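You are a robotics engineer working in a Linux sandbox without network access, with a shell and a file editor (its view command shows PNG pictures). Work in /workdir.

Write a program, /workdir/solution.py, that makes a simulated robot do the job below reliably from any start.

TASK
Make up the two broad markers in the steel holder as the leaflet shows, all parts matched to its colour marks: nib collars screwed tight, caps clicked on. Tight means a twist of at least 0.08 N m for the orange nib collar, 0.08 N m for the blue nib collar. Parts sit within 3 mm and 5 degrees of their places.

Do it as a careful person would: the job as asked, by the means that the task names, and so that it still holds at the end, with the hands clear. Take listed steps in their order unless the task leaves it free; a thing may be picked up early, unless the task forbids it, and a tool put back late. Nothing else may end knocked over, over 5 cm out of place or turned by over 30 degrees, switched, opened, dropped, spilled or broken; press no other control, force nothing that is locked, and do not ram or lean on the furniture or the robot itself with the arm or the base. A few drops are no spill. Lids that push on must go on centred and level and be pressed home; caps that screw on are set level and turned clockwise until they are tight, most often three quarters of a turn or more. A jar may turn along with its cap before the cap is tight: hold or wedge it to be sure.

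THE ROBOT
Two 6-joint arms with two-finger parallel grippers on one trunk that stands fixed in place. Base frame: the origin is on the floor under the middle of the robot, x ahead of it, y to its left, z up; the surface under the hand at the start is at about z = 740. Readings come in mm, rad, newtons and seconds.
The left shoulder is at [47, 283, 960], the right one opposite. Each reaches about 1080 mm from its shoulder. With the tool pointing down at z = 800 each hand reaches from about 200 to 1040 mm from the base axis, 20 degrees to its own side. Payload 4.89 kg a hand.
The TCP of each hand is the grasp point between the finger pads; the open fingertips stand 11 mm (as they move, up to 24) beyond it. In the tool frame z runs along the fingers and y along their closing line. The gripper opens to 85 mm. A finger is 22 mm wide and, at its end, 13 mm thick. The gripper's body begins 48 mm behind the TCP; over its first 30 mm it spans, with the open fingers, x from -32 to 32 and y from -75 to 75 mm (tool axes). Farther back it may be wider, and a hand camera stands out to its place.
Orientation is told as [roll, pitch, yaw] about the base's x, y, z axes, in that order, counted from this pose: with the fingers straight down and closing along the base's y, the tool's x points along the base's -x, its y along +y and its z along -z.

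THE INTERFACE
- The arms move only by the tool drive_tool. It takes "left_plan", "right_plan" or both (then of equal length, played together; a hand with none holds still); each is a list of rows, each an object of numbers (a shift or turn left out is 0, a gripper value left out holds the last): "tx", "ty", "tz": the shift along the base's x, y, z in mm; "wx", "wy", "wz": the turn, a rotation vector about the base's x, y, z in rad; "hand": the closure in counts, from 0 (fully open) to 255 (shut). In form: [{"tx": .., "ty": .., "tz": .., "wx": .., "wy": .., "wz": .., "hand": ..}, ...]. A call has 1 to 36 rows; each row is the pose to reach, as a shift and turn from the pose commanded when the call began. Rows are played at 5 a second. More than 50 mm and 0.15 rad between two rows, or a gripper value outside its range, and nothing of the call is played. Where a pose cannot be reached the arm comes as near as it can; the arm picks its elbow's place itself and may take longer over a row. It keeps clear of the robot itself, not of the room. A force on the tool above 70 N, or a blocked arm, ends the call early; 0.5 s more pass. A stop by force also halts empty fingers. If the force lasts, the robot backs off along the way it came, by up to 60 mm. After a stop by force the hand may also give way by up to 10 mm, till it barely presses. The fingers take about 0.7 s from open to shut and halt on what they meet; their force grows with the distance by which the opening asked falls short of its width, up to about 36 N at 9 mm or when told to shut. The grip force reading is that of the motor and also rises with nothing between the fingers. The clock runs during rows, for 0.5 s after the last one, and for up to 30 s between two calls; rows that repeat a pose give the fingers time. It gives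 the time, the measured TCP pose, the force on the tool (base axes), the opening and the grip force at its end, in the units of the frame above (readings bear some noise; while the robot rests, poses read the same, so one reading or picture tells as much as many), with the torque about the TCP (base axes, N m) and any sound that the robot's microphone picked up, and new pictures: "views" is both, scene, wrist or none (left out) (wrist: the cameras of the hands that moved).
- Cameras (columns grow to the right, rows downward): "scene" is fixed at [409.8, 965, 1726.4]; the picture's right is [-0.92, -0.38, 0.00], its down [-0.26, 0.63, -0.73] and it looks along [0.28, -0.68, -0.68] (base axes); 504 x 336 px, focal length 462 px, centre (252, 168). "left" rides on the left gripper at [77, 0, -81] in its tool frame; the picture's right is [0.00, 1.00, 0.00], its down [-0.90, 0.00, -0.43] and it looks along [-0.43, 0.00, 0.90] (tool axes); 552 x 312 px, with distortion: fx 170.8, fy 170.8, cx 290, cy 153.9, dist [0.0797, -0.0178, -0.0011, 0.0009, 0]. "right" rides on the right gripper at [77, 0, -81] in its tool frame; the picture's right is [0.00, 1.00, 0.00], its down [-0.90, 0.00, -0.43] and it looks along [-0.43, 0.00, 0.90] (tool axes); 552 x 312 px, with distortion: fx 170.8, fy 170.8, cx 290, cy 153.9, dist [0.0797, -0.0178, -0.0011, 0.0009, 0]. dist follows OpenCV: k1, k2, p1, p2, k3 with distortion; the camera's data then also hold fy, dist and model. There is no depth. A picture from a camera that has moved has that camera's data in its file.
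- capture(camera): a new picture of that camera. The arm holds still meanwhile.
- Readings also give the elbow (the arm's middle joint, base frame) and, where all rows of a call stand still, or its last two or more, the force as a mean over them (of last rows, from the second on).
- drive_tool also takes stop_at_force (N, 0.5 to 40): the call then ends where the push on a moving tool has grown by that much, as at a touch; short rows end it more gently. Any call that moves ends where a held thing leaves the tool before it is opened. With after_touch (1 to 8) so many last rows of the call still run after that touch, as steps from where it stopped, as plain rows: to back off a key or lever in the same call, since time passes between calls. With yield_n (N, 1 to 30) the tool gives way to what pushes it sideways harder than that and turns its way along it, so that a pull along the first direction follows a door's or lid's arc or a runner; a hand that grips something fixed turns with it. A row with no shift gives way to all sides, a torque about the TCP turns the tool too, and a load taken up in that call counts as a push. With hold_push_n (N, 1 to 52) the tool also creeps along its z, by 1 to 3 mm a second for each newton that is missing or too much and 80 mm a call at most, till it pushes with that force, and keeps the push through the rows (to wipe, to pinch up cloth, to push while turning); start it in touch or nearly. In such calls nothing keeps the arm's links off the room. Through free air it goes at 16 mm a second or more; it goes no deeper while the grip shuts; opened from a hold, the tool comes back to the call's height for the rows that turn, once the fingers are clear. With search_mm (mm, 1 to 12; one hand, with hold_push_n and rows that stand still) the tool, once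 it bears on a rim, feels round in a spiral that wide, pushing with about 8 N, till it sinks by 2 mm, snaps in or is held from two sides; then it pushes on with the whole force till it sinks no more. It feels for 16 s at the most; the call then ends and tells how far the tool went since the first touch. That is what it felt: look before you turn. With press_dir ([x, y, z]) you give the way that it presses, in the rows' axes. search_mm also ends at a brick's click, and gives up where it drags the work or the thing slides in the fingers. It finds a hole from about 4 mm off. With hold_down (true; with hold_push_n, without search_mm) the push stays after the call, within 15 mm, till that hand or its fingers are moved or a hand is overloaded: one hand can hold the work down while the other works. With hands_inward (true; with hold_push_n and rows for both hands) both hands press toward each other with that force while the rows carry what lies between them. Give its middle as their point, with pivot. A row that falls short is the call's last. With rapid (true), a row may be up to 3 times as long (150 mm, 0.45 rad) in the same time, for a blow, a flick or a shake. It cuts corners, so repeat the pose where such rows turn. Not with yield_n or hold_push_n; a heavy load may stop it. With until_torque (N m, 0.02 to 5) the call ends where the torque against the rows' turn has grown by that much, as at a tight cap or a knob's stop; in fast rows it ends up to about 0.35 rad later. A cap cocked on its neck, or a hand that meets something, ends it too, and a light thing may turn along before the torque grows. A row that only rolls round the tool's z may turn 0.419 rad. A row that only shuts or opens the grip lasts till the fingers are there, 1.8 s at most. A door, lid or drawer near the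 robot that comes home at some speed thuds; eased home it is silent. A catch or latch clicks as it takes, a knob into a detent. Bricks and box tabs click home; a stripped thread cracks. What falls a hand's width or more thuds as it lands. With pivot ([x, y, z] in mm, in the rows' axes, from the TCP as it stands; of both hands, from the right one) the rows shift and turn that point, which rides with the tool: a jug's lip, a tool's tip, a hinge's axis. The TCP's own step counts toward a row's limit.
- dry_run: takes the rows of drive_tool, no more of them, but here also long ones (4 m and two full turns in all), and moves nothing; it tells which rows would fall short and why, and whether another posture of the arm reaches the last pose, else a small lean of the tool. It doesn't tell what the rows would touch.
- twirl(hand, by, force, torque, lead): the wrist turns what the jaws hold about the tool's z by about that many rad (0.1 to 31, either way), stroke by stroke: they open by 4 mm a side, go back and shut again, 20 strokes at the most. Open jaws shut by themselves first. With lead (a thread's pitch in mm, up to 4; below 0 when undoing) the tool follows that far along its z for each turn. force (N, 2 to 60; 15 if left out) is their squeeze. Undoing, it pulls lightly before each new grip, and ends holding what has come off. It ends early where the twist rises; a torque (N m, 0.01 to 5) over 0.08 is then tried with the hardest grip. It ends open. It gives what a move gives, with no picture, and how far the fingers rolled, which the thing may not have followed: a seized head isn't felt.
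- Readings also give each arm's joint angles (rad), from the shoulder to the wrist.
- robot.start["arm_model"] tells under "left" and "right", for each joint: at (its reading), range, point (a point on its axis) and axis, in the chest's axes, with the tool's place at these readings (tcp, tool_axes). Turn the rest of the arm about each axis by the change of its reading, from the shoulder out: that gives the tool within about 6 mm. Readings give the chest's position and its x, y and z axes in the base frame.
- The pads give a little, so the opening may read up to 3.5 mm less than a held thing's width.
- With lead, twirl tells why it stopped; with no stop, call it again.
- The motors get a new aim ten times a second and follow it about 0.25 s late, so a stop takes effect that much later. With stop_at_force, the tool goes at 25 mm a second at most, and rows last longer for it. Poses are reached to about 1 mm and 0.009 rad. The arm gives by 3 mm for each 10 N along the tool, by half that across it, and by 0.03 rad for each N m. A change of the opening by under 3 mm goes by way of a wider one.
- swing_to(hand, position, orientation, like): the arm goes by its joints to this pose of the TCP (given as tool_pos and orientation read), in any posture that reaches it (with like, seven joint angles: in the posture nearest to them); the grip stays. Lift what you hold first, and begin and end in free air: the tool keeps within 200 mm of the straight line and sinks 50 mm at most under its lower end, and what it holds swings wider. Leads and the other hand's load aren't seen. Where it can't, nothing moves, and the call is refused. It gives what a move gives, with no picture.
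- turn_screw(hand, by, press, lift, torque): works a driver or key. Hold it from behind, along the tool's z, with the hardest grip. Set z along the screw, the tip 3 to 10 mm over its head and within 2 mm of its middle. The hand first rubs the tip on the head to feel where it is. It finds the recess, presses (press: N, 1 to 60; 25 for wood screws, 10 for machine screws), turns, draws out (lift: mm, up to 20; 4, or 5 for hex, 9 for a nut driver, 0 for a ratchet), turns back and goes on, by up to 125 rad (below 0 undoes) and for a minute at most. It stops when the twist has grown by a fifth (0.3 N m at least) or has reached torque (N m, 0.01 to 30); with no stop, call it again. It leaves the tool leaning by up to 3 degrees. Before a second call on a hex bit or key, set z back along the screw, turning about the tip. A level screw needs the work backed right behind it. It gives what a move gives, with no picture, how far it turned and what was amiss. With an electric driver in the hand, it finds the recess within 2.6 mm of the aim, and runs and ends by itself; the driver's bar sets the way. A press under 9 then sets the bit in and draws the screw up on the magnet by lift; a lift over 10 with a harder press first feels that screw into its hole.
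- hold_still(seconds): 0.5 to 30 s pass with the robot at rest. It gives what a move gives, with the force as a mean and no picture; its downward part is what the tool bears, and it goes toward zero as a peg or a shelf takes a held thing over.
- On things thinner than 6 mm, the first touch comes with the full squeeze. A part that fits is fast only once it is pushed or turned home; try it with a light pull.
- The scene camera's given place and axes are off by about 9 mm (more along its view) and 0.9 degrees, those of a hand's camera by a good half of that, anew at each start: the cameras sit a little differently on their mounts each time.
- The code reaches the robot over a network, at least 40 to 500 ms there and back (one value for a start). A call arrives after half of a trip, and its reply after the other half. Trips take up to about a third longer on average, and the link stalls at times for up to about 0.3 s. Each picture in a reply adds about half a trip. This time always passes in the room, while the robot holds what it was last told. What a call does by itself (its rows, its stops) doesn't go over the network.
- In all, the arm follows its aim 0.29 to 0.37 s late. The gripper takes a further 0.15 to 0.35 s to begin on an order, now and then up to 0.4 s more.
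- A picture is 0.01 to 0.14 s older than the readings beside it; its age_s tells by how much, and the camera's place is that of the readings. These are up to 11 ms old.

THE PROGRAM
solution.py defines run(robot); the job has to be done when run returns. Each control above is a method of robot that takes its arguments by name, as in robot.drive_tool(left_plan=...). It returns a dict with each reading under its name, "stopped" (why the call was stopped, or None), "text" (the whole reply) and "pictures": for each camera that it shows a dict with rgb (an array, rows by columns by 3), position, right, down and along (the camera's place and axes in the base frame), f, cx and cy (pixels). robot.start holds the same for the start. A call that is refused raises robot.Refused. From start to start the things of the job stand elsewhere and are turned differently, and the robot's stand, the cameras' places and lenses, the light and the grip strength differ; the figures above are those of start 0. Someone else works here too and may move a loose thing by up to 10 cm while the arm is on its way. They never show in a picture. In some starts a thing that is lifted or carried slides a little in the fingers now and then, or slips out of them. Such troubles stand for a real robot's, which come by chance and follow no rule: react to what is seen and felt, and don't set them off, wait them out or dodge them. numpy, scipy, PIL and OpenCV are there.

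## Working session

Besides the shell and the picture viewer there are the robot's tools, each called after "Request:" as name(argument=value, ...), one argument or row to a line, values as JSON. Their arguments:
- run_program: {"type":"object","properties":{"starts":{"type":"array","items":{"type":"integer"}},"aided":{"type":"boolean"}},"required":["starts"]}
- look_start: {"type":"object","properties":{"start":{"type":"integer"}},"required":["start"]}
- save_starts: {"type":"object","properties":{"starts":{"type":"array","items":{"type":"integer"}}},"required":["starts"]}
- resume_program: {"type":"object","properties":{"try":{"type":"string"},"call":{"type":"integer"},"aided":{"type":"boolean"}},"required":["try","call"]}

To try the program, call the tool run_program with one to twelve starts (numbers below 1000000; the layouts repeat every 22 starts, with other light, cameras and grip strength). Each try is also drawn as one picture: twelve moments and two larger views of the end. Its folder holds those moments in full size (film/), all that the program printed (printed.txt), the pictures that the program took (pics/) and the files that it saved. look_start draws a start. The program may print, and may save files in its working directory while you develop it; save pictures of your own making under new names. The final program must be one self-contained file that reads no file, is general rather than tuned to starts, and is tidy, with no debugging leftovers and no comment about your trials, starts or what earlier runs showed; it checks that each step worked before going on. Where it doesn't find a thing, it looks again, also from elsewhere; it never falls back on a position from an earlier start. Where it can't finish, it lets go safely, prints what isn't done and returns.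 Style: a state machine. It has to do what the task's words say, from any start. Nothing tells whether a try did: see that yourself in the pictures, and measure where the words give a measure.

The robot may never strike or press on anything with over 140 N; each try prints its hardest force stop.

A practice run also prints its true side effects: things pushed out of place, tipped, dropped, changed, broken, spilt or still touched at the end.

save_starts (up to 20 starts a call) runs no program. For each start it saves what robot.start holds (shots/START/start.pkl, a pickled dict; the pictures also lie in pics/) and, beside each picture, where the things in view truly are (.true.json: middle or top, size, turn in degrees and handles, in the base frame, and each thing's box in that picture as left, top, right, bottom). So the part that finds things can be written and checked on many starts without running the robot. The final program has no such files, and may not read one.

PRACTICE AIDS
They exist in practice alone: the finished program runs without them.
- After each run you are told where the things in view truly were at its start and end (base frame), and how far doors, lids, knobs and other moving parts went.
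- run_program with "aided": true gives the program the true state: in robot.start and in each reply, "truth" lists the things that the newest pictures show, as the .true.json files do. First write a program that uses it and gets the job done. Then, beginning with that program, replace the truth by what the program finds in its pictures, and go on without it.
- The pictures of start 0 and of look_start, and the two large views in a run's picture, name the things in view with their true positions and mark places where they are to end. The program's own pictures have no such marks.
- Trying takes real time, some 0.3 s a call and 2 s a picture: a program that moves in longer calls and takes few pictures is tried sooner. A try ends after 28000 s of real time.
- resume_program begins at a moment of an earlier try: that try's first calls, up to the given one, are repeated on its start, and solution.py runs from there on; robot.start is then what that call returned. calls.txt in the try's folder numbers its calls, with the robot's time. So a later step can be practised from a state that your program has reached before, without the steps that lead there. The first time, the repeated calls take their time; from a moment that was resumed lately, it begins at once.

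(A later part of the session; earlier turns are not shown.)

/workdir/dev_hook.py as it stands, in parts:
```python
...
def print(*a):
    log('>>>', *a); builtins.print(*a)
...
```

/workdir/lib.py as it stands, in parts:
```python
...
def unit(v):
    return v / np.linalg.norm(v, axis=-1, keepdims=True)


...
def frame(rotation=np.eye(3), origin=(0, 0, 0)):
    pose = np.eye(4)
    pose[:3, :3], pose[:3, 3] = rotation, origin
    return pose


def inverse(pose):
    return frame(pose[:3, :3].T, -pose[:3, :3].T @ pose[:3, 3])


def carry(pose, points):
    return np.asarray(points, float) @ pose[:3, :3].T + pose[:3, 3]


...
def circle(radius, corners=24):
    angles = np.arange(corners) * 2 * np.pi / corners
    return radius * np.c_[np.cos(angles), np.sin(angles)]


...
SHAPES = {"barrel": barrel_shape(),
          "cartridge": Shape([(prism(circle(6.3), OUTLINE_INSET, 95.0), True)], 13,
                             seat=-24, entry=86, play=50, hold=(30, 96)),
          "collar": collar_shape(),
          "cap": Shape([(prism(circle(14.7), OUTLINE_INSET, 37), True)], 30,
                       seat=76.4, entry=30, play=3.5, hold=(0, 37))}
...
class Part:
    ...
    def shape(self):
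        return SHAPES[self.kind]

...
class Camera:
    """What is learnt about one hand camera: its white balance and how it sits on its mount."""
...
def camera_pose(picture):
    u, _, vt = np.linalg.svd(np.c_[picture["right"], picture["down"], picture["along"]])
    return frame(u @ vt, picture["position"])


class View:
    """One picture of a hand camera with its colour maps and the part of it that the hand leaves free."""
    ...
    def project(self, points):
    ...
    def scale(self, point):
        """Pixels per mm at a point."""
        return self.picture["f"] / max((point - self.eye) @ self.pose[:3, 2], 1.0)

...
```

```bash
cd /workdir && cat src/e_scene.py
```

```text
# ---------------------------------------------------------------- the workplace

PROPPED_LEAN = np.radians(55)  # of a part that has fallen against something


def spin_about_z(points, yaws):
    """The points turned about z by each of the yaws: an array of yaws by points by 3."""
    cos, sin = np.cos(yaws)[:, None], np.sin(yaws)[:, None]
    x, y, z = points.T
    return np.stack([cos * x - sin * y, sin * x + cos * y, z + 0 * cos], -1)


class Scene:
    """What is known about the things on the table."""

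    def __init__(self):
        self.holder = self.leaflet = None
        self.parts = [Part(colour, kind) for kind in KINDS for colour in COLOURS]
        self.random = np.random.default_rng(1)

    def part(self, colour, kind):
        return next(part for part in self.parts if (part.colour, part.kind) == (colour, kind))

    def missing(self):
        return [part for part in self.parts if part.pose is None]

    def fixtures(self):
        boxes = [(0, (3000, 3000), TABLE_LEVEL), (40, (130, 230), BOARD_LEVEL), (0, (39, 82), BOARD_LEVEL + 9),
                 (0, (31, 74), 0), (BLOCK_X, (17, 60), BLOCK_LEVEL)]
        place, pose = self.holder.place, self.holder.pose
        return [Solid(carry(pose, (x, 0, 0)), place[3], half, place[2] + top) for x, half, top in boxes]

    def solids(self, without=()):
        parts = [part.solid() for part in self.parts if part.pose is not None and part not in without]
        return self.fixtures() + parts + ([self.leaflet] if self.leaflet else [])

    def level(self, points):
        """The height of what a thing at these places would rest on."""
        return np.max([np.where(solid.aside(points) < 0, solid.top, 0) for solid in self.fixtures()], 0)

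    def slots(self):
        return [self.holder.pose @ frame(origin=(BLOCK_X, y, SLOT_LEVEL)) for y in (SLOT_Y, -SLOT_Y)]

    def seat(self, part):
        """Where the part belongs: in its socket, or on the axis of the barrel that stands there."""
        seat, barrel = self.holder.seat(part.colour, part.kind), self.part(part.colour, "barrel")
        if barrel.seated:
            seat[:2, 3] = barrel.pose[:2, 3]
        return seat

    def release_pose(self, part):
        """Where the fingers can let go; a cartridge slides the last bit into its barrel by itself."""
        return shifted(self.seat(part), Z * 16 * (part.kind == "cartridge"))

    def round_seat(self, part):
        """The solids round a part's seat, with what is built there cut off where the part will cover it."""
        stack = [other for other in self.parts if other.colour == part.colour and other.seated and other is not part]
        solids = self.solids(stack + [part])
        if stack:
            solids.append(stack[0].solid())
            if part.kind != "cartridge":
                solids[-1].top = self.seat(part)[2, 3]
        return solids

    def take_in(self, view, held=None):
        """Keeps a new picture, and forgets each loose part that is no longer where it was."""
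        for part in self.parts:
            if part.pose is not None and not part.seated and part is not held and self.presence(part, view) < 0.3:
                print(f"the {part} is no longer where it was")
                part.lose()
            part.views = part.views[-19:] + [view]
            if part.pose is not None:
                view.paint_out(view.bare, part)

    def presence(self, part, view):
        """The share of the part's coloured surface that shows its colour; 1 where the view can't tell."""
        shape, points = part.shape, carry(part.pose, part.shape.points)
        facing = shape.exposure(unit(view.eye - part.middle)[None] @ part.pose[:3, :3])[0] * shape.coloured
        pixels = view.project(points)
        hits = sample(view.mask[part.colour], pixels)
        seen = facing * sample(view.free, pixels) * np.maximum(sample(view.lit, pixels), hits)
        seen *= in_sight(view, points, self.solids([part]))
        return seen @ hits / seen.sum() if seen.sum() > 0.5 * facing.sum() and view.scale(part.middle) > 0.4 else 1.0

    def track_holder(self, view, reach=12):
        """Follows a shift of the holder by up to some pixels; tells whether it was seen."""
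        holder, before, fits = self.holder, self.holder.place, []
        stayed, moved = (0.0, (1, 1, 0.05, 0.01), 0.0), (holder.best_shift(view, reach)[0], (9, 9, 0.05, 0.03), 0.1)
        for shift, spread, handicap in (stayed, moved):
            share = holder.adjust([view], shifts=[shift], spread=spread)[0] / max(holder.shown(view), 0.3)
            fits.append((share - handicap, holder.place))
            holder.place = before
        share, place = max(fits, key=lambda fit: fit[0])
        if share > 0.45:
            self.move_holder(place)
        return share > 0.45

    def move_holder(self, place):
        """Notes a new place of the holder, and of what stands in it."""
        before, self.holder.place = self.holder.pose, place
        for part in self.parts:
            if part.seated:
                part.pose = self.holder.pose @ inverse(before) @ part.pose

    def track_barrel(self, colour, views):
        """Fits the place of a seated barrel within the play of its socket; tells whether it is there."""
        marker = [part for part in self.parts if part.colour == colour]
        hiding = self.solids(marker)
        return fit_part(marker[0], views, (0.7, 0.7, 0, 0, 0, 0.02), hiding)[0] > 0.35

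    def fit_in_seat(self, part, views):
        """Looks for the part on the axis of its seat; returns the share of its edges that fit, and its pose."""
        seat, solids = self.seat(part), self.round_seat(part)
        spread = (0.7, 0.7, 2, 0.005, 0.005, 0.02 if part.shape.square else 0.4)
        lifted = [shifted(seat, Z * lift) for lift in np.arange(0, part.shape.entry + 4, 4)]
        share, pose = best_fit(part, lifted, views, spread, solids=solids)
        if part.kind == "collar":
            spun = [pose @ frame(turn(Z * k * np.pi / 4)) for k in range(4)]
            share, pose = best_fit(part, spun, views, spread, solids=solids)
        return share, pose

    def set_in_seat(self, part, pose):
        """Notes a seated part's pose. If that is off its socket, the holder has been pushed along."""
        offset = (pose - self.holder.seat(part.colour, part.kind))[:2, 3]
        if np.linalg.norm(offset) > 2.5:
            self.move_holder(self.holder.place + (*offset, 0, 0))
            barrel = self.part(part.colour, "barrel")
            barrel.pose = None if barrel is part else shifted(barrel.pose, (pose - barrel.pose)[:3, 3] * (1, 1, 0))
        part.pose, part.seated = pose, True

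    def over_seat(self, part):
        return part.pose[2, 3] - self.seat(part)[2, 3]

    def find_leaflet(self, views):
        """Searches behind the board for the place where the leaflet's coloured drawings match."""
        best = np.array([*carry(self.holder.pose, (330, 0, 0))[:2], self.holder.place[3]])
        table, lean = self.holder.place[2] + TABLE_LEVEL, LEAFLET_LEAN
        for steps, counts in (((10, 10, 0.07), (15, 28, 8)), ((3, 3, 0.02), (4, 4, 4))):
            places = best + steps * lattice(*(range(-n, n + 1) for n in counts))
            score = 0.0
            for colour, spots in LEAFLET_PRINT.items():
                spots = np.array([(up * np.sin(lean), across, table + up * np.cos(lean)) for across, up in spots])
                points = spin_about_z(spots, places[:, 2]) + (places * (1, 1, 0))[:, None]
                hits, seen = 0.0, 0.5
                for view in views:
                    pixels = view.project(points)
                    hits = hits + sample(cv2.blur(view.mask[colour], (3, 3)) * view.free, pixels)
                    seen = seen + sample(view.free, pixels)
                score = score + (hits / seen).mean(1) / len(COLOURS)
            best = places[score.argmax()]
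        if score.max() > 0.4:
            centre = np.array([*best[:2], table]) + turn(Z * best[2]) @ X * LEAFLET_HALF[0]
            self.leaflet = Leaflet(centre, best[2], LEAFLET_HALF, table + LEAFLET_HEIGHT)
        return self.leaflet is not None

    def evidence(self, view, part):
        """Two maps: where the part's colour is seen and unexplained, and where the picture can tell."""
        telling = view.free * np.maximum(view.lit, view.mask[part.colour])
        for other in self.parts:
            if other is not part and other.pose is not None:
                view.paint_out(telling, other)
        view.paint(telling, self.holder.mark(part.colour), 0)
        for colour in COLOURS:
            if colour != part.colour:
                telling *= 1 - view.mask[colour]
        return view.mask[part.colour] * telling, telling

    def seeds(self, part, views, maps):
        """Places where the views agree that something of the part's colour rests."""
        grid = np.stack(np.meshgrid(np.arange(-230.0, 380, 5), np.arange(-620.0, 620, 5), [0.0]), -1)[:, :, 0]
        grid = carry(self.holder.pose, grid)
        grid[..., 2] = self.level(grid) + part.shape.width / 2
        hits, seen = 0.0, 1.0
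        for view, (coloured, telling) in zip(views, maps):
            pixels = view.project(grid)
            hits, seen = hits + sample(coloured, pixels), seen + sample(telling, pixels)
        votes = cv2.GaussianBlur(hits / seen, (0, 0), part.shape.width / 25)
        if self.leaflet:
            votes[self.leaflet.distance(grid) < 0] = 0
        peaks = (votes > max(0.2, 0.4 * votes.max())) & (votes >= cv2.dilate(votes, np.ones((9, 9))))
        return grid[peaks][np.argsort(-votes[peaks])[:4]]

    def climb(self, part, seed, lean, views, maps):
        """Resting poses near a seed that agree best with the colour maps, each with its agreement."""
        shape, tries = part.shape, 12
        rest = frame(turn(Y * lean)) @ frame(origin=-13 * Z)
        rest = shifted(rest, -Z * carry(rest, shape.corners)[:, 2].min())
        best = np.array([(*seed[:2], yaw) for yaw in np.arange(8 if lean else 3) * np.pi / 4])
        for size in (1.0, 0.8, 0.6, 0.4, 0.25, 0.15):
            steps = self.random.normal(size=(len(best), tries, 3)) * size * (7, 7, 0.3)
            steps[:, 0] = 0
            places = (best[:, None] + steps).reshape(-1, 3)
            origins = np.c_[places[:, :2], self.level(places)]
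            points = spin_about_z(carry(rest, shape.points), places[:, 2]) + origins[:, None]
            axes = spin_about_z(rest[:3, :3].T, places[:, 2])
            gain, area = 0.0, 0.04
            for view, (coloured, telling) in zip(views, maps):
                facing = shape.exposure((axes * unit(view.eye - origins)[:, None]).sum(2))
                pixels = view.project(points)
                hits, seen = sample(coloured, pixels), sample(telling, pixels)
                gain = gain + (facing * np.where(shape.coloured, 2 * hits - seen, -0.7 * hits)).sum(1)
                area = area + (facing * shape.coloured * (0.75 * seen + 0.25)).sum(1)
            winners = np.arange(len(best)) * tries + gain.reshape(-1, tries).argmax(1)
            best = places[winners]
        winners = winners[np.argsort(-gain[winners])[:3 if lean else 1]]
        return [(gain[k] / area[k], frame(turn(Z * places[k, 2]), origins[k]) @ rest) for k in winners]

    def find_part(self, part, views):
        """Searches the whole table for a part; sets its pose if one place fits well."""
        part.pose = None
        solids = self.solids()
        maps = [self.evidence(view, part) for view in views]
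        guesses = [(1.0, slot) for slot in self.slots()] if part.kind == "cartridge" else []
        best, best_share = None, 0.55
        leans = part.shape.leans if part.last_place is None else [*part.shape.leans, PROPPED_LEAN]
        for searching in (False, True):
            for seed in self.seeds(part, views, maps) if searching else ():
                useful = [k for k, view in enumerate(views)
                          if view.sees(seed) and in_sight(view, seed[None], solids)[0]]
                useful = sorted(useful, key=lambda k: np.linalg.norm(views[k].eye - seed))[:8]
                for lean in leans if useful else ():
                    guesses += self.climb(part, seed, lean, [views[k] for k in useful], [maps[k] for k in useful])
            for agreement, pose in sorted(guesses, key=lambda guess: -guess[0])[:3 * len(leans) + 1]:
                trial = Part(part.colour, part.kind, pose)
                share = self.refine(trial, views, solids) if agreement > 0.1 else 0.0
                if share > best_share and min(solid.distance(trial.middle) for solid in solids) > -7:
                    best, best_share = trial.pose, share
            if best is not None:
                break
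            guesses = []
        part.pose = best

    def open_end(self, cap):
        """Above zero if the pictures show the cap's foot to be its open end, below zero if it is the top.

        A closed end is evenly bright; an open one shows a dark bore within a lighter rim."""
        solids, ends = self.solids([cap]), []
        for height, outward in ((0, -cap.axis), (cap.shape.height, cap.axis)):
            middle = carry(cap.pose, prism(circle(4, 8), height, height, circle(8, 8)))
            rim = carry(cap.pose, prism(circle(12.2), height, height, circle(13.0)))
            ratios, weights = [0.75], [1e-6]
            for view in cap.views:
                facing = unit(view.eye - middle[0]) @ outward
                sharpness = facing * view.scale(middle[0])
                if min(sharpness, facing) > 0.45 and view.sees(rim).all() and in_sight(view, middle, solids).all():
                    inner, outer = (sample(view.image.mean(2), view.project(points)) for points in (middle, rim))
                    ratios.append((np.percentile(inner, 35) + 2) / (np.percentile(outer, 35) + 2))
                    weights.append(sharpness ** 3)
            ends.append(np.average(ratios, weights=weights))
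        return ends[1] - ends[0]

    def rested(self, part):
        """The resting pose on a level surface that is nearest to the part's pose."""
        shape, axis = part.shape, part.axis
        lean = min([*shape.leans, np.pi], key=lambda lean: abs(lean - angle_between(axis, Z)))
        rotation = turn(Z * np.arctan2(axis[1], axis[0])) @ turn(Y * lean)
        if not (shape.square and 0 < lean < np.pi):
            rotation = rotation @ turn(Z * np.arctan2(*(part.pose[:3, 0] @ rotation)[1::-1]))
        pose = frame(rotation, part.middle - rotation @ shape.middle)
        corners = carry(pose, shape.corners if lean == np.pi else shape.pieces[0][0])
        levels = self.level(corners)
        if part.kind == "cartridge" and lean in (0, np.pi):
            levels = np.r_[levels, self.slots()[0][2, 3]]
        drops = levels + OUTLINE_INSET - corners[:, 2].min()
        return shifted(pose, Z * drops[np.abs(drops).argmin()])

    def refine(self, part, views, solids):
        """Fits a loose part, resting level if that fits as well; returns the share of its edges that fit."""
        views = sorted([view for view in views if view.sees(carry(part.pose, part.shape.corners)).mean() > 0.3],
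                       key=lambda view: np.linalg.norm(view.eye - part.middle))[:8]
        if part.kind == "cartridge" and not part.standing:  # its sides fit wherever it lies along them
            slid = [shifted(part.pose, slide * part.axis) for slide in range(-30, 31, 6)]
            _, part.pose = best_fit(part, slid, views, (6, 6, 2, 0.1, 0.1, 0.3), solids=solids, reaches=(4, 3, 2, 1.5))
        share, count = fit_part(part, views, (6, 6, 2, 0.1, 0.1, 0.3), solids, reaches=(4, 3, 2, 1.5))
        level = Part(part.colour, part.kind, self.rested(part))
        level_share, _ = fit_part(level, views, (4, 4, 0.1, 0, 0, 0.2), solids)
        if level_share > share - (0.25 if angle_between(part.axis, level.axis) < 0.1 else 0.08):
            part.pose, share = level.pose, level_share
        return share * count / (count + 8)
```

View /workdir/runs/026_start105/film.png

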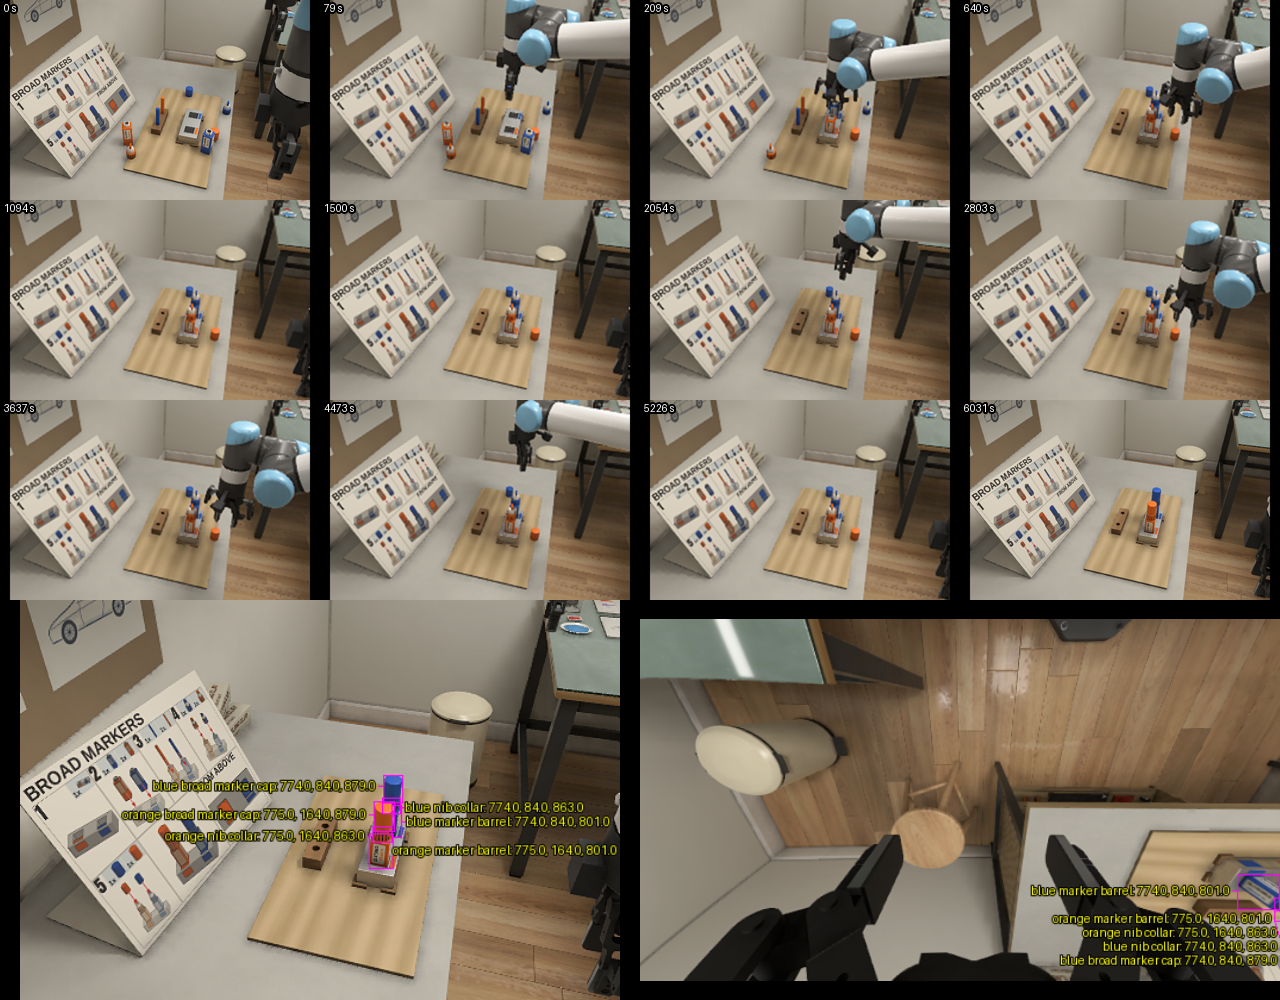

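```bash
cd /workdir && ls runs/026_start105/pics | sed -n 100,150p | tr '\n' ' '; cat sheet.py | head -30; cat src/c_view.py
```

```text
1097_left.png 1101_right.json 1101_right.png 1106_left.json 1106_left.png 110_left.json 110_left.png 1110_left.json 1110_left.png 1114_right.json 1114_right.png 1119_left.json 1119_left.png 1124_left.json 1124_left.png 1128_right.json 1128_right.png 112_left.json 112_left.png 1133_left.json 1133_left.png 1137_left.json 1137_left.png 1141_right.json 1141_right.png 1146_left.json 1146_left.png 1150_left.json 1150_left.png 1154_right.json 1154_right.png 1159_left.json 1159_left.png 1163_left.json 1163_left.png 1167_right.json 1167_right.png 1172_left.json 1172_left.png 1176_left.json 1176_left.png 1181_right.json 1181_right.png 1186_left.json 1186_left.png 118_left.json 118_left.png 1190_left.json 1190_left.png 1194_right.json 1194_right.png import cv2,numpy as np,sys
def sheet(files,out,cols,scale=1,crop=None):
    ims=[cv2.imread(f) for f in files]
    if crop: ims=[i[crop[1]:crop[3],crop[0]:crop[2]] for i in ims]
    ims=[cv2.resize(i,None,fx=scale,fy=scale,interpolation=cv2.INTER_CUBIC) for i in ims]
    h=max(i.shape[0] for i in ims);w=max(i.shape[1] for i in ims)
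    rows=(len(ims)+cols-1)//cols
    S=np.zeros((rows*h,cols*w,3),np.uint8)
    for k,i in enumerate(ims):
        S[k//cols*h:k//cols*h+i.shape[0],k%cols*w:k%cols*w+i.shape[1]]=i
    cv2.imwrite(out,S)
if __name__=='__main__':
    out=sys.argv[1];cols=int(sys.argv[2]);scale=float(sys.argv[3]);sheet(sys.argv[4:],out,cols,scale)


# ---------------------------------------------------------------- pictures

COLOUR_AXES = {"orange": (1.0, -1.5, 0.5), "blue": (-0.6, -0.3, 0.9)}
COLOUR_RAMPS = {"orange": (0.14, 0.27), "blue": (0.12, 0.30)}


class Camera:
    """What is learnt about one hand camera: its white balance and how it sits on its mount."""

    def __init__(self):
        self.gains = None
        self.error = np.zeros(6)

    def balance(self, rgb):
        image = rgb.astype(np.float32)
        if self.gains is None:
            pixels = image.reshape(-1, 3) + 1
            ratios = pixels / pixels[:, 1:2]
            grey = (np.abs(np.log(ratios)).max(1) < 0.23) & (pixels.min(1) > 70) & (pixels.max(1) < 240)
            self.gains = 1 / np.median(ratios[grey], 0) if grey.sum() > 500 else np.ones(3)
        return image * self.gains.astype(np.float32)


def camera_pose(picture):
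    u, _, vt = np.linalg.svd(np.c_[picture["right"], picture["down"], picture["along"]])
    return frame(u @ vt, picture["position"])


class View:
    """One picture of a hand camera with its colour maps and the part of it that the hand leaves free."""

    def __init__(self, picture, camera, tool, gap):
        self.camera, self.picture, self.tool = camera, picture, tool
        self.given = camera_pose(picture)
        self.image = camera.balance(picture["rgb"])
        self.height, self.width = self.image.shape[:2]
        self.lit = np.clip((self.image.max(2) - 40) / 30, 0, 1)
        self.strength, self.mask = {}, {}
        for colour in COLOURS:
            low, high = COLOUR_RAMPS[colour]
            self.strength[colour] = self.image @ np.float32(COLOUR_AXES[colour])
            self.mask[colour] = np.clip((self.strength[colour] / (self.image.max(2) + 12) - low) / (high - low), 0, 1)
        self.update_pose()
        self.free = np.ones((self.height, self.width), np.float32)
        for low, high in finger_boxes(gap):
            self.paint(self.free, carry(tool, box_corners(low, high)), 0)
        self.bare = self.free.copy()  # free of known parts as well

    def update_pose(self):
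        self.pose = self.given @ frame(turn(self.camera.error[3:]), self.camera.error[:3])
        self.eye = self.pose[:3, 3]

    def flatten(self, points):
        """Points on the ideal image plane; those behind the camera land far outside the picture."""
        local = (points - self.eye) @ self.pose[:3, :3]
        return np.clip(local[..., :2] / np.maximum(local[..., 2:], 1.0), -2.2, 2.2)

    def project(self, points):
        flat = self.flatten(points)
        x, y = flat[..., 0], flat[..., 1]
        k1, k2, p1, p2, k3 = self.picture.get("dist", np.zeros(5))
        r2 = np.minimum(x * x + y * y, 3.6)
        radial = 1 + r2 * (k1 + r2 * (k2 + r2 * k3))
        flat[..., 0], flat[..., 1] = (x * radial + 2 * p1 * x * y + p2 * (r2 + 2 * x * x),
                                      y * radial + 2 * p2 * x * y + p1 * (r2 + 2 * y * y))
        picture = self.picture
        return flat * (picture["f"], picture.get("fy", picture["f"])) + (picture["cx"], picture["cy"])

    def scale(self, point):
        """Pixels per mm at a point."""
        return self.picture["f"] / max((point - self.eye) @ self.pose[:3, 2], 1.0)

    def sees(self, points):
        return sample(self.free, self.project(points)) > 0.9

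    def paint(self, canvas, points, value):
        fill_hull(canvas, self.project(points), value)

    def paint_out(self, canvas, part):
        for corners, _ in part.shape.pieces:
            self.paint(canvas, carry(part.pose, corners), 0)


def fill_hull(canvas, pixels, value):
    cv2.fillConvexPoly(canvas, cv2.convexHull(np.rint(pixels * 16).astype(np.int32)), value, cv2.LINE_8, 4)


def sample(image, pixels, method=cv2.INTER_LINEAR):
    """Image values at any array of pixel positions; zero outside the picture."""
    flat = pixels.reshape(-1, 2).astype(np.float32)
    padded = np.resize(flat, (max(1, -(-len(flat) // 256)), 256, 2))
    values = cv2.remap(image, padded, None, method, borderMode=cv2.BORDER_CONSTANT)
    return values.ravel()[:len(flat)].reshape(pixels.shape[:-1])


def find_drops(image, pixels, normals, reach):
    """Offset and size of the steepest drop of the image along each normal."""
    steps = np.arange(-reach - 1, reach + 1.01, 0.25)
    profile = sample(image, pixels[:, None] + steps[:, None] * normals[:, None], cv2.INTER_CUBIC)
    drop, places = profile[:, :-6] - profile[:, 6:], steps[3:-3]
    peak = np.where((drop[:, 1:-1] >= drop[:, :-2]) & (drop[:, 1:-1] > drop[:, 2:]), drop[:, 1:-1], 0)
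    best = (peak * (1 - 0.4 * (places[1:-1] / reach) ** 2)).argmax(1)
    rows = np.arange(len(best))
    before, middle, after = (drop[rows, best + k] for k in range(3))
    fraction = np.clip(0.5 * (before - after) / np.minimum(before - 2 * middle + after, -1e-6), -1, 1)
    return places[best + 1] + 0.25 * fraction, peak[rows, best]


def image_normals(view, points, tangents):
    """Pixels of the points, and the unit normals to the right of their tangents in the picture."""
    pixels = view.project(points)
    along = unit(view.project(points + 0.1 * tangents) - pixels + 1e-9)
    return pixels, np.c_[-along[:, 1], along[:, 0]]


# ---------------------------------------------------------------- the holder

def rim_samples(centre, half, count, outward):
    """Points round a rectangle on the holder's top, with tangents that keep the steel on their left."""
    corners = rectangle(*half)[::-outward] + centre
    following = np.roll(corners, -1, 0)
    share = np.linspace(0.15, 0.85, count)[:, None, None]
    points = (corners + share * (following - corners)).reshape(-1, 2)
    tangents = np.tile(unit(following - corners), (count, 1))
    return np.c_[points, np.full(len(points), -BEVEL_DEPTH)], -np.c_[tangents, np.zeros(len(points))]


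class Holder:
    """The steel holder. Its frame lies in the middle of its top, x pointing away from the colour marks."""

    def __init__(self, place, orange_side):
        self.place = np.array(place, float)
        self.socket_y = {"orange": SOCKET_SPACING / 2 * orange_side, "blue": -SOCKET_SPACING / 2 * orange_side}
        rims = [(rim_samples((0, 0), HOLDER_TOP_HALF, 12, 1), 2)]
        for colour, y in self.socket_y.items():
            rims.append((rim_samples((0, y), (SOCKET_HALF, SOCKET_HALF), 6, -1), 2))
            rims.append((rim_samples((MARK_X, y), MARK_HALF, 6, -1), 0 if colour == "blue" else 2))
        self.points = np.vstack([rim[0] for rim, _ in rims])
        self.tangents = np.vstack([rim[1] for rim, _ in rims])
        self.channels = np.concatenate([np.full(len(rim[0]), channel) for rim, channel in rims])

    @property
    def pose(self):
        return frame(turn(Z * self.place[3]), self.place[:3])

    def seat(self, colour, kind):
        """The pose in which a part belongs."""
        return self.pose @ frame(origin=(0, self.socket_y[colour], SHAPES[kind].seat))

    def mark(self, colour):
        """The corners of a colour mark."""
        return carry(self.pose, np.c_[rectangle(*MARK_HALF) + (MARK_X, self.socket_y[colour]), np.zeros(4)])

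    def shown(self, view):
        """The share of the holder's edges that a view should show."""
        return sample(view.bare, view.project(carry(self.pose, self.points))).mean()

    def best_shift(self, view, reach):
        """The shift in the picture that lays the holder's edges best onto the edges seen."""
        pose = self.pose
        pixels, normals = image_normals(view, carry(pose, self.points), self.tangents @ pose[:3, :3].T)
        shifts = lattice(range(-reach, reach + 1), range(-reach, reach + 1))
        total = np.zeros(len(shifts))
        for channel in (0, 2):
            chosen = self.channels == channel
            image, places = np.ascontiguousarray(view.image[..., channel]), pixels[chosen] + shifts[:, None]
            drop = sample(image, places - 1.2 * normals[chosen]) - sample(image, places + 1.2 * normals[chosen])
            total += (np.clip(drop, -10, 40) * sample(view.bare, places + 1.2 * normals[chosen])).sum(1)
        return shifts[total.argmax()], total.max() / len(pixels) / 40

    def match(self, view, reach, shift=0.0):
        """Pairs the holder's edge points with edges in the picture."""
        pose = self.pose
        pixels, normals = image_normals(view, carry(pose, self.points), self.tangents @ pose[:3, :3].T)
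        pixels += shift
        offsets, drops = np.zeros((2, len(pixels)))
        for channel in (0, 2):
            chosen = self.channels == channel
            image = np.ascontiguousarray(view.image[..., channel])
            offsets[chosen], drops[chosen] = find_drops(image, pixels[chosen], normals[chosen], reach)
        good = (drops > 15) & (sample(view.bare, pixels + [[[-2]], [[reach + 1]]] * normals) > 0.9).all(0)
        return self.points[good], (pixels + offsets[:, None] * normals)[good], normals[good]

    def adjust(self, views, cameras=(), reaches=(3, 2, 1.5), shifts=None, spread=(20, 20, 6, 0.3)):
        """Fits the holder's place, and the mounts of the given cameras, to the views.

        Returns the share of the edge points that fit in each view."""
        guess = self.place.copy()

        def residuals(values):
            self.place = values[:4]
            for camera, error in zip(cameras, values[4:].reshape(-1, 6)):
                camera.error = error
            pose, errors = self.pose, []
            for view, (points, found, normals) in zip(views, matches):
                view.update_pose()
                errors.append(((view.project(carry(pose, points)) - found) * normals).sum(1))
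            return errors

        def weighted(values):
            errors = np.concatenate(residuals(values)) / tolerance
            mounts = values[4:].reshape(-1, 6) / MOUNT_SPREAD
            robust = np.sign(errors) * np.sqrt(np.log1p(errors ** 2))
            return np.r_[0.4 * robust, (values[:4] - guess) / spread, mounts.ravel()]

        for step, reach in enumerate(reaches):
            offsets = shifts if shifts is not None and step == 0 else [0.0] * len(views)
            matches = [self.match(view, reach, shift) for view, shift in zip(views, offsets)]
            tolerance = max(0.3, reach ** 2 / 10)
            start = np.concatenate([self.place] + [camera.error for camera in cameras])
            fitted = residuals(least_squares(weighted, start, x_scale="jac", max_nfev=25).x)
        return np.array([(np.abs(errors) < 0.7).sum() / len(self.points) for errors in fitted])


def spot_holder(views):
    """Looks for the pair of colour marks beside two sockets; returns the holder or None."""
    height = TABLE_GUESS - TABLE_LEVEL
    grid = np.stack(np.meshgrid(np.arange(400.0, 1100, 2), np.arange(-600.0, 600, 2), [height]), -1)[:, :, 0]
    guesses = []
    for view in views:
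        pixels, spots = view.project(grid), []
        for colour in COLOURS:
            plan = (sample(view.mask[colour], pixels) > 0.5).astype(np.uint8)
            _, _, stats, centres = cv2.connectedComponentsWithStats(plan)
            spots.append([grid[0, 0, :2] + 2 * c for c, s in zip(centres, stats) if 20 < s[cv2.CC_STAT_AREA] < 300])
        for orange, blue in itertools.product(*spots):
            if abs(np.linalg.norm(orange - blue) - SOCKET_SPACING) < 10:
                for side in (1, -1):
                    across = unit(orange - blue) * side
                    ahead = np.array([across[1], -across[0]])
                    holder = Holder([*((orange + blue) / 2 - MARK_X * ahead), height, np.arctan2(*ahead[::-1])], side)
                    guesses.append((holder, view, *holder.best_shift(view, 5)))
    best, best_share = None, 0.45
    for holder, view, shift, _ in sorted(guesses, key=lambda guess: -guess[3])[:6]:
        share = holder.adjust([view], shifts=[shift], spread=(20, 20, 15, 0.3))[0]
        if share > best_share:
            best, best_share = holder, share
    return best


def fit_mounts(holder, views):
    """Fits the cameras' mounts and the holder's place together; returns the share of fitting edges per view."""
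    cameras = list({id(view.camera): view.camera for view in views}.values())
    for _ in range(2):
        found = [holder.best_shift(view, 10) for view in views]
        usable = [k for k, (_, score) in enumerate(found) if score > 0.3]
        if usable:
            holder.adjust([views[k] for k in usable], cameras, (4, 3, 2), [found[k][0] for k in usable])
        for view in views:
            view.update_pose()
    return holder.adjust(views, cameras, (2, 1.5))
```

```bash
cd /workdir && P=runs/026_start105/pics && python3 sheet.py tmp/loop105.png 2 1.2 $P/1101_right.png $P/1106_left.png $P/1110_left.png $P/1114_right.png && cat $P/1110_left.json $P/1106_left.json $P/1114_right.json | tr -d ' \n' | cut -c1-1500; echo; cat replay.py; sed -n 1,100p src/d_fit.py
```

```text
{"position":[712.4,-75.8,1010.8],"right":[-0.3653,0.9308,0.0031],"down":[0.8416,0.3289,0.4282],"along":[0.3977,0.1591,-0.9036],"f":170.8,"cx":290.0,"cy":153.9,"fy":170.8,"dist":[0.0797,-0.0178,-0.0011,0.0009,0],"model":"radial","age_s":0.122}{"position":[727.9,212.8,939.5],"right":[0.8476,-0.5307,0.0006],"down":[-0.4793,-0.7653,0.4297],"along":[-0.2276,-0.3645,-0.903],"f":170.8,"cx":290.0,"cy":153.9,"fy":170.8,"dist":[0.0797,-0.0178,-0.0011,0.0009,0],"model":"radial","age_s":0.121}{"position":[824.0,-185.7,1011.2],"right":[-1.0,-0.0028,0.0059],"down":[0.0001,0.9001,0.4358],"along":[-0.0065,0.4358,-0.9001],"f":170.8,"cx":290.0,"cy":153.9,"fy":170.8,"dist":[0.0797,-0.0178,-0.0011,0.0009,0],"model":"radial","age_s":0.116}

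import sys,pickle,cv2,os,glob
def unpack(r):
    if isinstance(r,str): return r
    return dict(r,pictures={k:dict(p,rgb=cv2.imread(p['file'])[:,:,::-1].copy()) for k,p in r['pictures'].items()})
def load_rec(run):
    d=glob.glob(f'/workdir/runs/{run}*')[0];rec=pickle.load(open(d+'/rec.pkl','rb'))
    files={c:sorted(glob.glob(f'{d}/pics/*_{c}.png'),key=lambda f:int(os.path.basename(f).split('_')[0])) for c in ('left','right','scene')}
    for r in rec:
        if not isinstance(r,str):
            for k,p in r['pictures'].items(): p['file']=files[k].pop(0)
    return rec
class Replay:
    replay=True
    class Refused(Exception): pass
    def __init__(s,run,stop=None):
        s.rec=load_rec(run);s.start=unpack(s.rec[0]);s.k=0;s.stop=stop
    def next(s,**kw):
        s.k+=1
        if s.k>=len(s.rec) or s.k==s.stop: raise KeyboardInterrupt
        r=unpack(s.rec[s.k])
        if isinstance(r,str): raise s.Refused(r)
        return r
    drive_tool=twirl=capture=hold_still=next
def job_at(run,stop,mod=None):
    import lib
    mod=mod or lib
    j=mod.Job(Replay(run,stop))
    try: j.run()
    except KeyboardInterrupt: pass
    return j
if __name__=='__main__':
    import solution
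    os.chdir('/workdir/tmp')
    try: solution.run(Replay(sys.argv[1]))
    except KeyboardInterrupt: pass


# ---------------------------------------------------------------- fitting parts to pictures

def in_sight(view, points, solids):
    """Which of the points no solid hides from the camera."""
    rays = points[:, None] + unit(view.eye - points)[:, None] * np.arange(2.0, 170, 7)[:, None]
    clear = np.ones(len(points), bool)
    for solid in solids:
        if solid.aside(points[0]) < 260:
            clear &= (solid.distance(rays) > 0).all(1)
    return clear


def colour_edges(view, shape, pose):
    """Points on the borders of the shape's coloured areas as the camera would see them.

    Gives the points in the shape's frame, their pixels, and normals that lead out of the colour."""
    eye = carry(inverse(pose), view.eye)
    patches = []
    far_first = sorted(shape.pieces, key=lambda piece: -max(piece[0][0, 2] - eye[2], eye[2] - piece[0][-1, 2]))
    for corners, coloured in far_first:
        patches.append((corners, coloured))
        if coloured:
            patches += [(label, False) for label in shape.labels if (eye - label[0])[:2] @ label.mean(0)[:2] > 0]
    canvas = np.zeros((view.height, view.width), np.uint8)
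    found = []
    for number, (corners, _) in enumerate(patches, 1):
        pixels = view.project(carry(pose, corners))
        fill_hull(canvas, pixels, number)
        flat = np.float32(view.flatten(carry(pose, corners)))
        ring = cv2.convexHull(flat, clockwise=True, returnPoints=False).ravel()
        ring = np.r_[ring, ring[0]]
        lengths = np.r_[0, np.cumsum(np.linalg.norm(np.diff(pixels[ring], axis=0), axis=1) + 1e-6)]
        stations = np.arange(0.7, lengths[-1], max(2.0, lengths[-1] / 90))
        segment = np.searchsorted(lengths, stations) - 1
        start, run = corners[ring[segment]], corners[ring[segment + 1]] - corners[ring[segment]]
        share = (stations - lengths[segment]) / np.diff(lengths)[segment]
        found.append(np.c_[start + share[:, None] * run, run, np.full(len(run), number)])
    points, runs, numbers = np.split(np.vstack(found), (3, 6), 1)
    pixels, normals = image_normals(view, carry(pose, points), unit(runs + 1e-9) @ pose[:3, :3].T)
    inside, outside = (sample(canvas, pixels + side * normals, cv2.INTER_NEAREST) for side in (-1.5, 1.5))
    coloured = np.array([False] + [coloured for _, coloured in patches])
    real = (inside == numbers[:, 0]) & (outside < inside) & (coloured[inside] != coloured[outside])
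    return points[real], pixels[real], (normals * np.where(coloured[inside], 1, -1)[:, None])[real]


def fit_part(part, views, spread, solids=(), axes=np.eye(3), reaches=(3, 2, 1.5), grip_point=None):
    """Moves the part's pose onto the colour edges in the views.

    spread says how freely it may shift along and turn about the given axes. A part in the fingers
    turns about its grip point.
    Returns the share of its visible edge points that fit, and how many were visible."""
    moves = np.kron(np.eye(2), axes) * spread
    total, share, expected = np.zeros(6), 0.0, 0
    for reach in reaches:
        slopes, errors, expected = [np.zeros((0, 6))], [np.zeros(0)], 0
        pivot = part.middle if grip_point is None else grip_point
        for view in views:
            points, pixels, normals = colour_edges(view, part.shape, part.pose)
            points = carry(part.pose, points)
            area = view.free if grip_point is None else np.ones_like(view.free)
            visible = (sample(area, pixels + 2 * normals) > 0.9) & (sample(area, pixels - 2 * normals) > 0.9)
            if not visible.any():
                continue
            visible &= in_sight(view, points, solids)
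            expected += visible.sum()
            offsets, drops = find_drops(view.strength[part.colour], pixels, normals, reach)
            inner = pixels + (offsets[:, None] - 1.5) * normals
            good = visible & (drops > 7) & (sample(view.mask[part.colour], inner) > sample(view.lit, inner) - 0.7)
            points, pixels, normals = points[good], pixels[good], normals[good]
            motion = moves[:3].T[:, None] + np.cross(moves[3:].T[:, None], points - pivot)
            slopes.append(((view.project(points + 0.01 * motion) - pixels) * normals).sum(2).T * 100)
            errors.append(offsets[good])
        slopes, errors, step = np.vstack(slopes), np.concatenate(errors), np.zeros(6)
        for tolerance in (reach, reach / 2, reach / 3, reach / 3):
            weights = 1 / (1 + ((errors - slopes @ step) / tolerance) ** 2)
            step = np.linalg.solve(slopes.T * weights @ slopes + np.eye(6), slopes.T * weights @ errors - total)
        total += step
        move = moves @ step
        part.pose = shifted(turned(part.pose, move[3:], pivot), move[:3])
        share = (np.abs(errors - slopes @ step) < 0.9).sum() / max(expected, 1)
    return share, expected


def best_fit(part, poses, views, spread, **options):
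    """Fits the part from each of several poses; returns the best share of fitting edges and its pose."""
    fits = []
    for pose in poses:
        trial = Part(part.colour, part.kind, pose)
        share, count = fit_part(trial, views, spread, **options)
        fits.append((share * count / (count + 8), trial.pose))
    return max(fits, key=lambda fit: fit[0])
```

View /workdir/tmp/loop105.png

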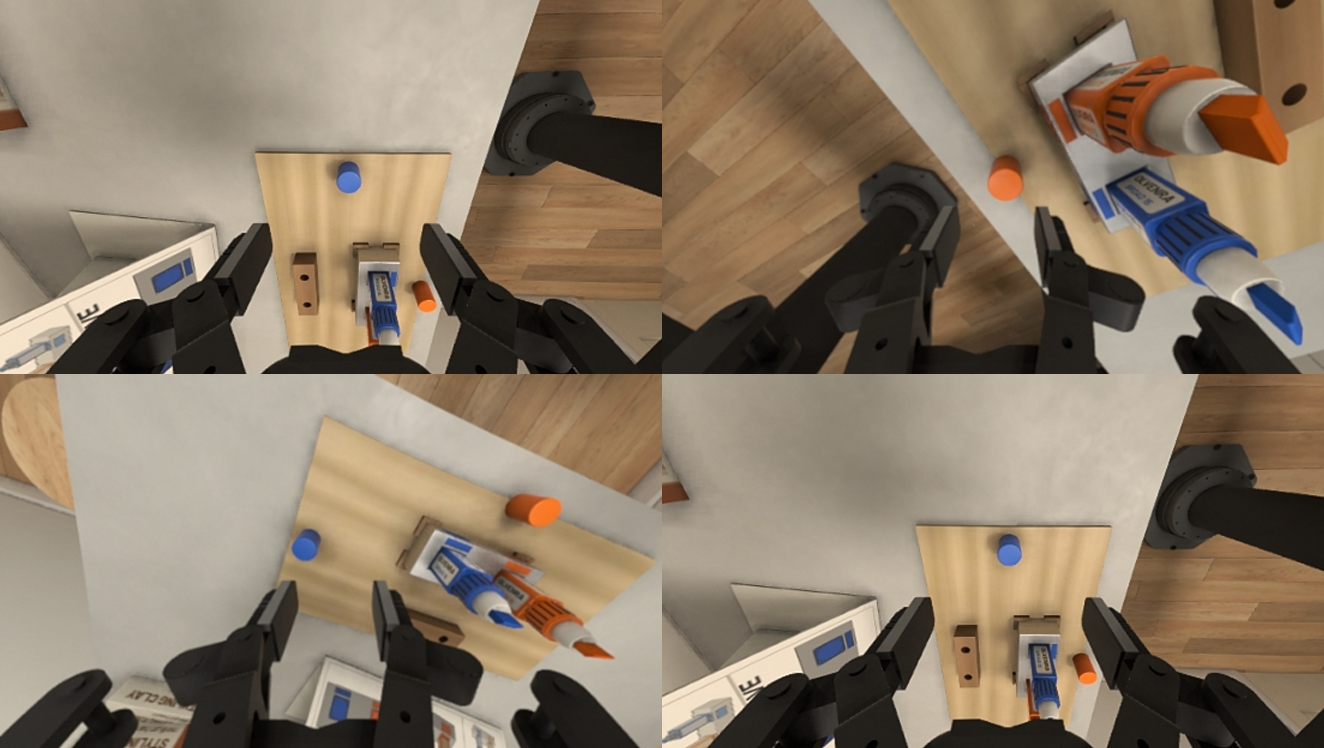

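```bash
cd /workdir && grep -n "def finger_boxes" -A22 src/b_shapes.py; sed -n 1,211p src/b_shapes.py | grep -n "" | sed -n 1,211p | cut -d: -f2- > /dev/null; cat > t33.py <<'E'
import json,cv2,numpy as np,lib
from lib import *
P='runs/026_start105/pics/'
def load(n,gap):
    d=json.load(open(P+n+'.json'));d['rgb']=cv2.imread(P+n+'.png')[:,:,::-1].copy()
    mount=frame(np.c_[[0,1,0],unit(np.array([-.9,0,-.43])),unit(np.array([-.43,0,.9]))],[77,0,-81])
    tool=camera_pose(d)@inverse(mount)
    return View(d,Camera(),tool,gap)
v=load('1106_left',SHAPES['cap'].opening)
cap=Part('blue','cap',frame(origin=(822,-80,748)))
px=v.project(carry(cap.pose,cap.shape.points))
im=v.picture['rgb'][:,:,::-1].copy()
im[v.free<0.5]=(im[v.free<0.5]*0.6+np.array([0,90,0])).astype(np.uint8)
im=cv2.resize(im,None,fx=2.4,fy=2.4)
for p in px: cv2.circle(im,tuple(int(c) for c in (p+.5)*2.4),1,(255,0,255),-1)
cv2.imwrite('tmp/proj105.png',im)
print(px.min(0),px.max(0),v.scale(cap.middle))
E
python3 t33.py
```

```text
23:def finger_boxes(gap):
24-    """Boxes in the tool's frame that cover the fingers, their links and the palm."""
25-    tip, inner = fingertip(gap), gap / 2
26-    one_side = [((-11, inner, tip - 20), (11, inner + 9, tip)),
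27-                ((-11, inner, tip - 38), (11, inner + 15, tip - 20)),
28-                ((-19, inner + 2, tip - 58), (19, inner + 32, tip - 38)),
29-                ((-20, 9, -85), (20, 63 + gap / 10, tip - 58))]
30-    mirrored = [((low[0], -high[1], low[2]), (high[0], -low[1], high[2])) for low, high in one_side]
31-    return one_side + mirrored + [((-32, -40, -90), (32, 40, -60))]
32-
33-
34-BODY_BOXES = [((-32, -40, -80), (32, 40, -48)), ((-66, -42, -150), (42, 42, -80)), ((42, -24, -125), (100, 24, -66))]
35-
36-
37-@functools.lru_cache(16)
38-def hand_spheres(opening, closed):
39-    """Centres and radii of spheres that cover the hand while it closes from one opening to another."""
40-    tip, inner = fingertip(closed), opening / 2
41-    finger = [((-11, inner, tip - 38), (11, inner + 13, tip), 6, 0),
42-              ((-14, inner + 7, tip - 58), (14, inner + 28, tip - 42), 10, 4),
43-              ((-16, 40, -85), (16, 58 + opening / 7, tip - 62), 14, 5)]
44-    boxes = finger + [((low[0], -high[1], low[2]), (high[0], -low[1], high[2]), *rest) for low, high, *rest in finger]
45-    spheres = []
[444.14835655 214.0823553 ] [495.49294178 253.54420302] 0.7071891135362999
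```

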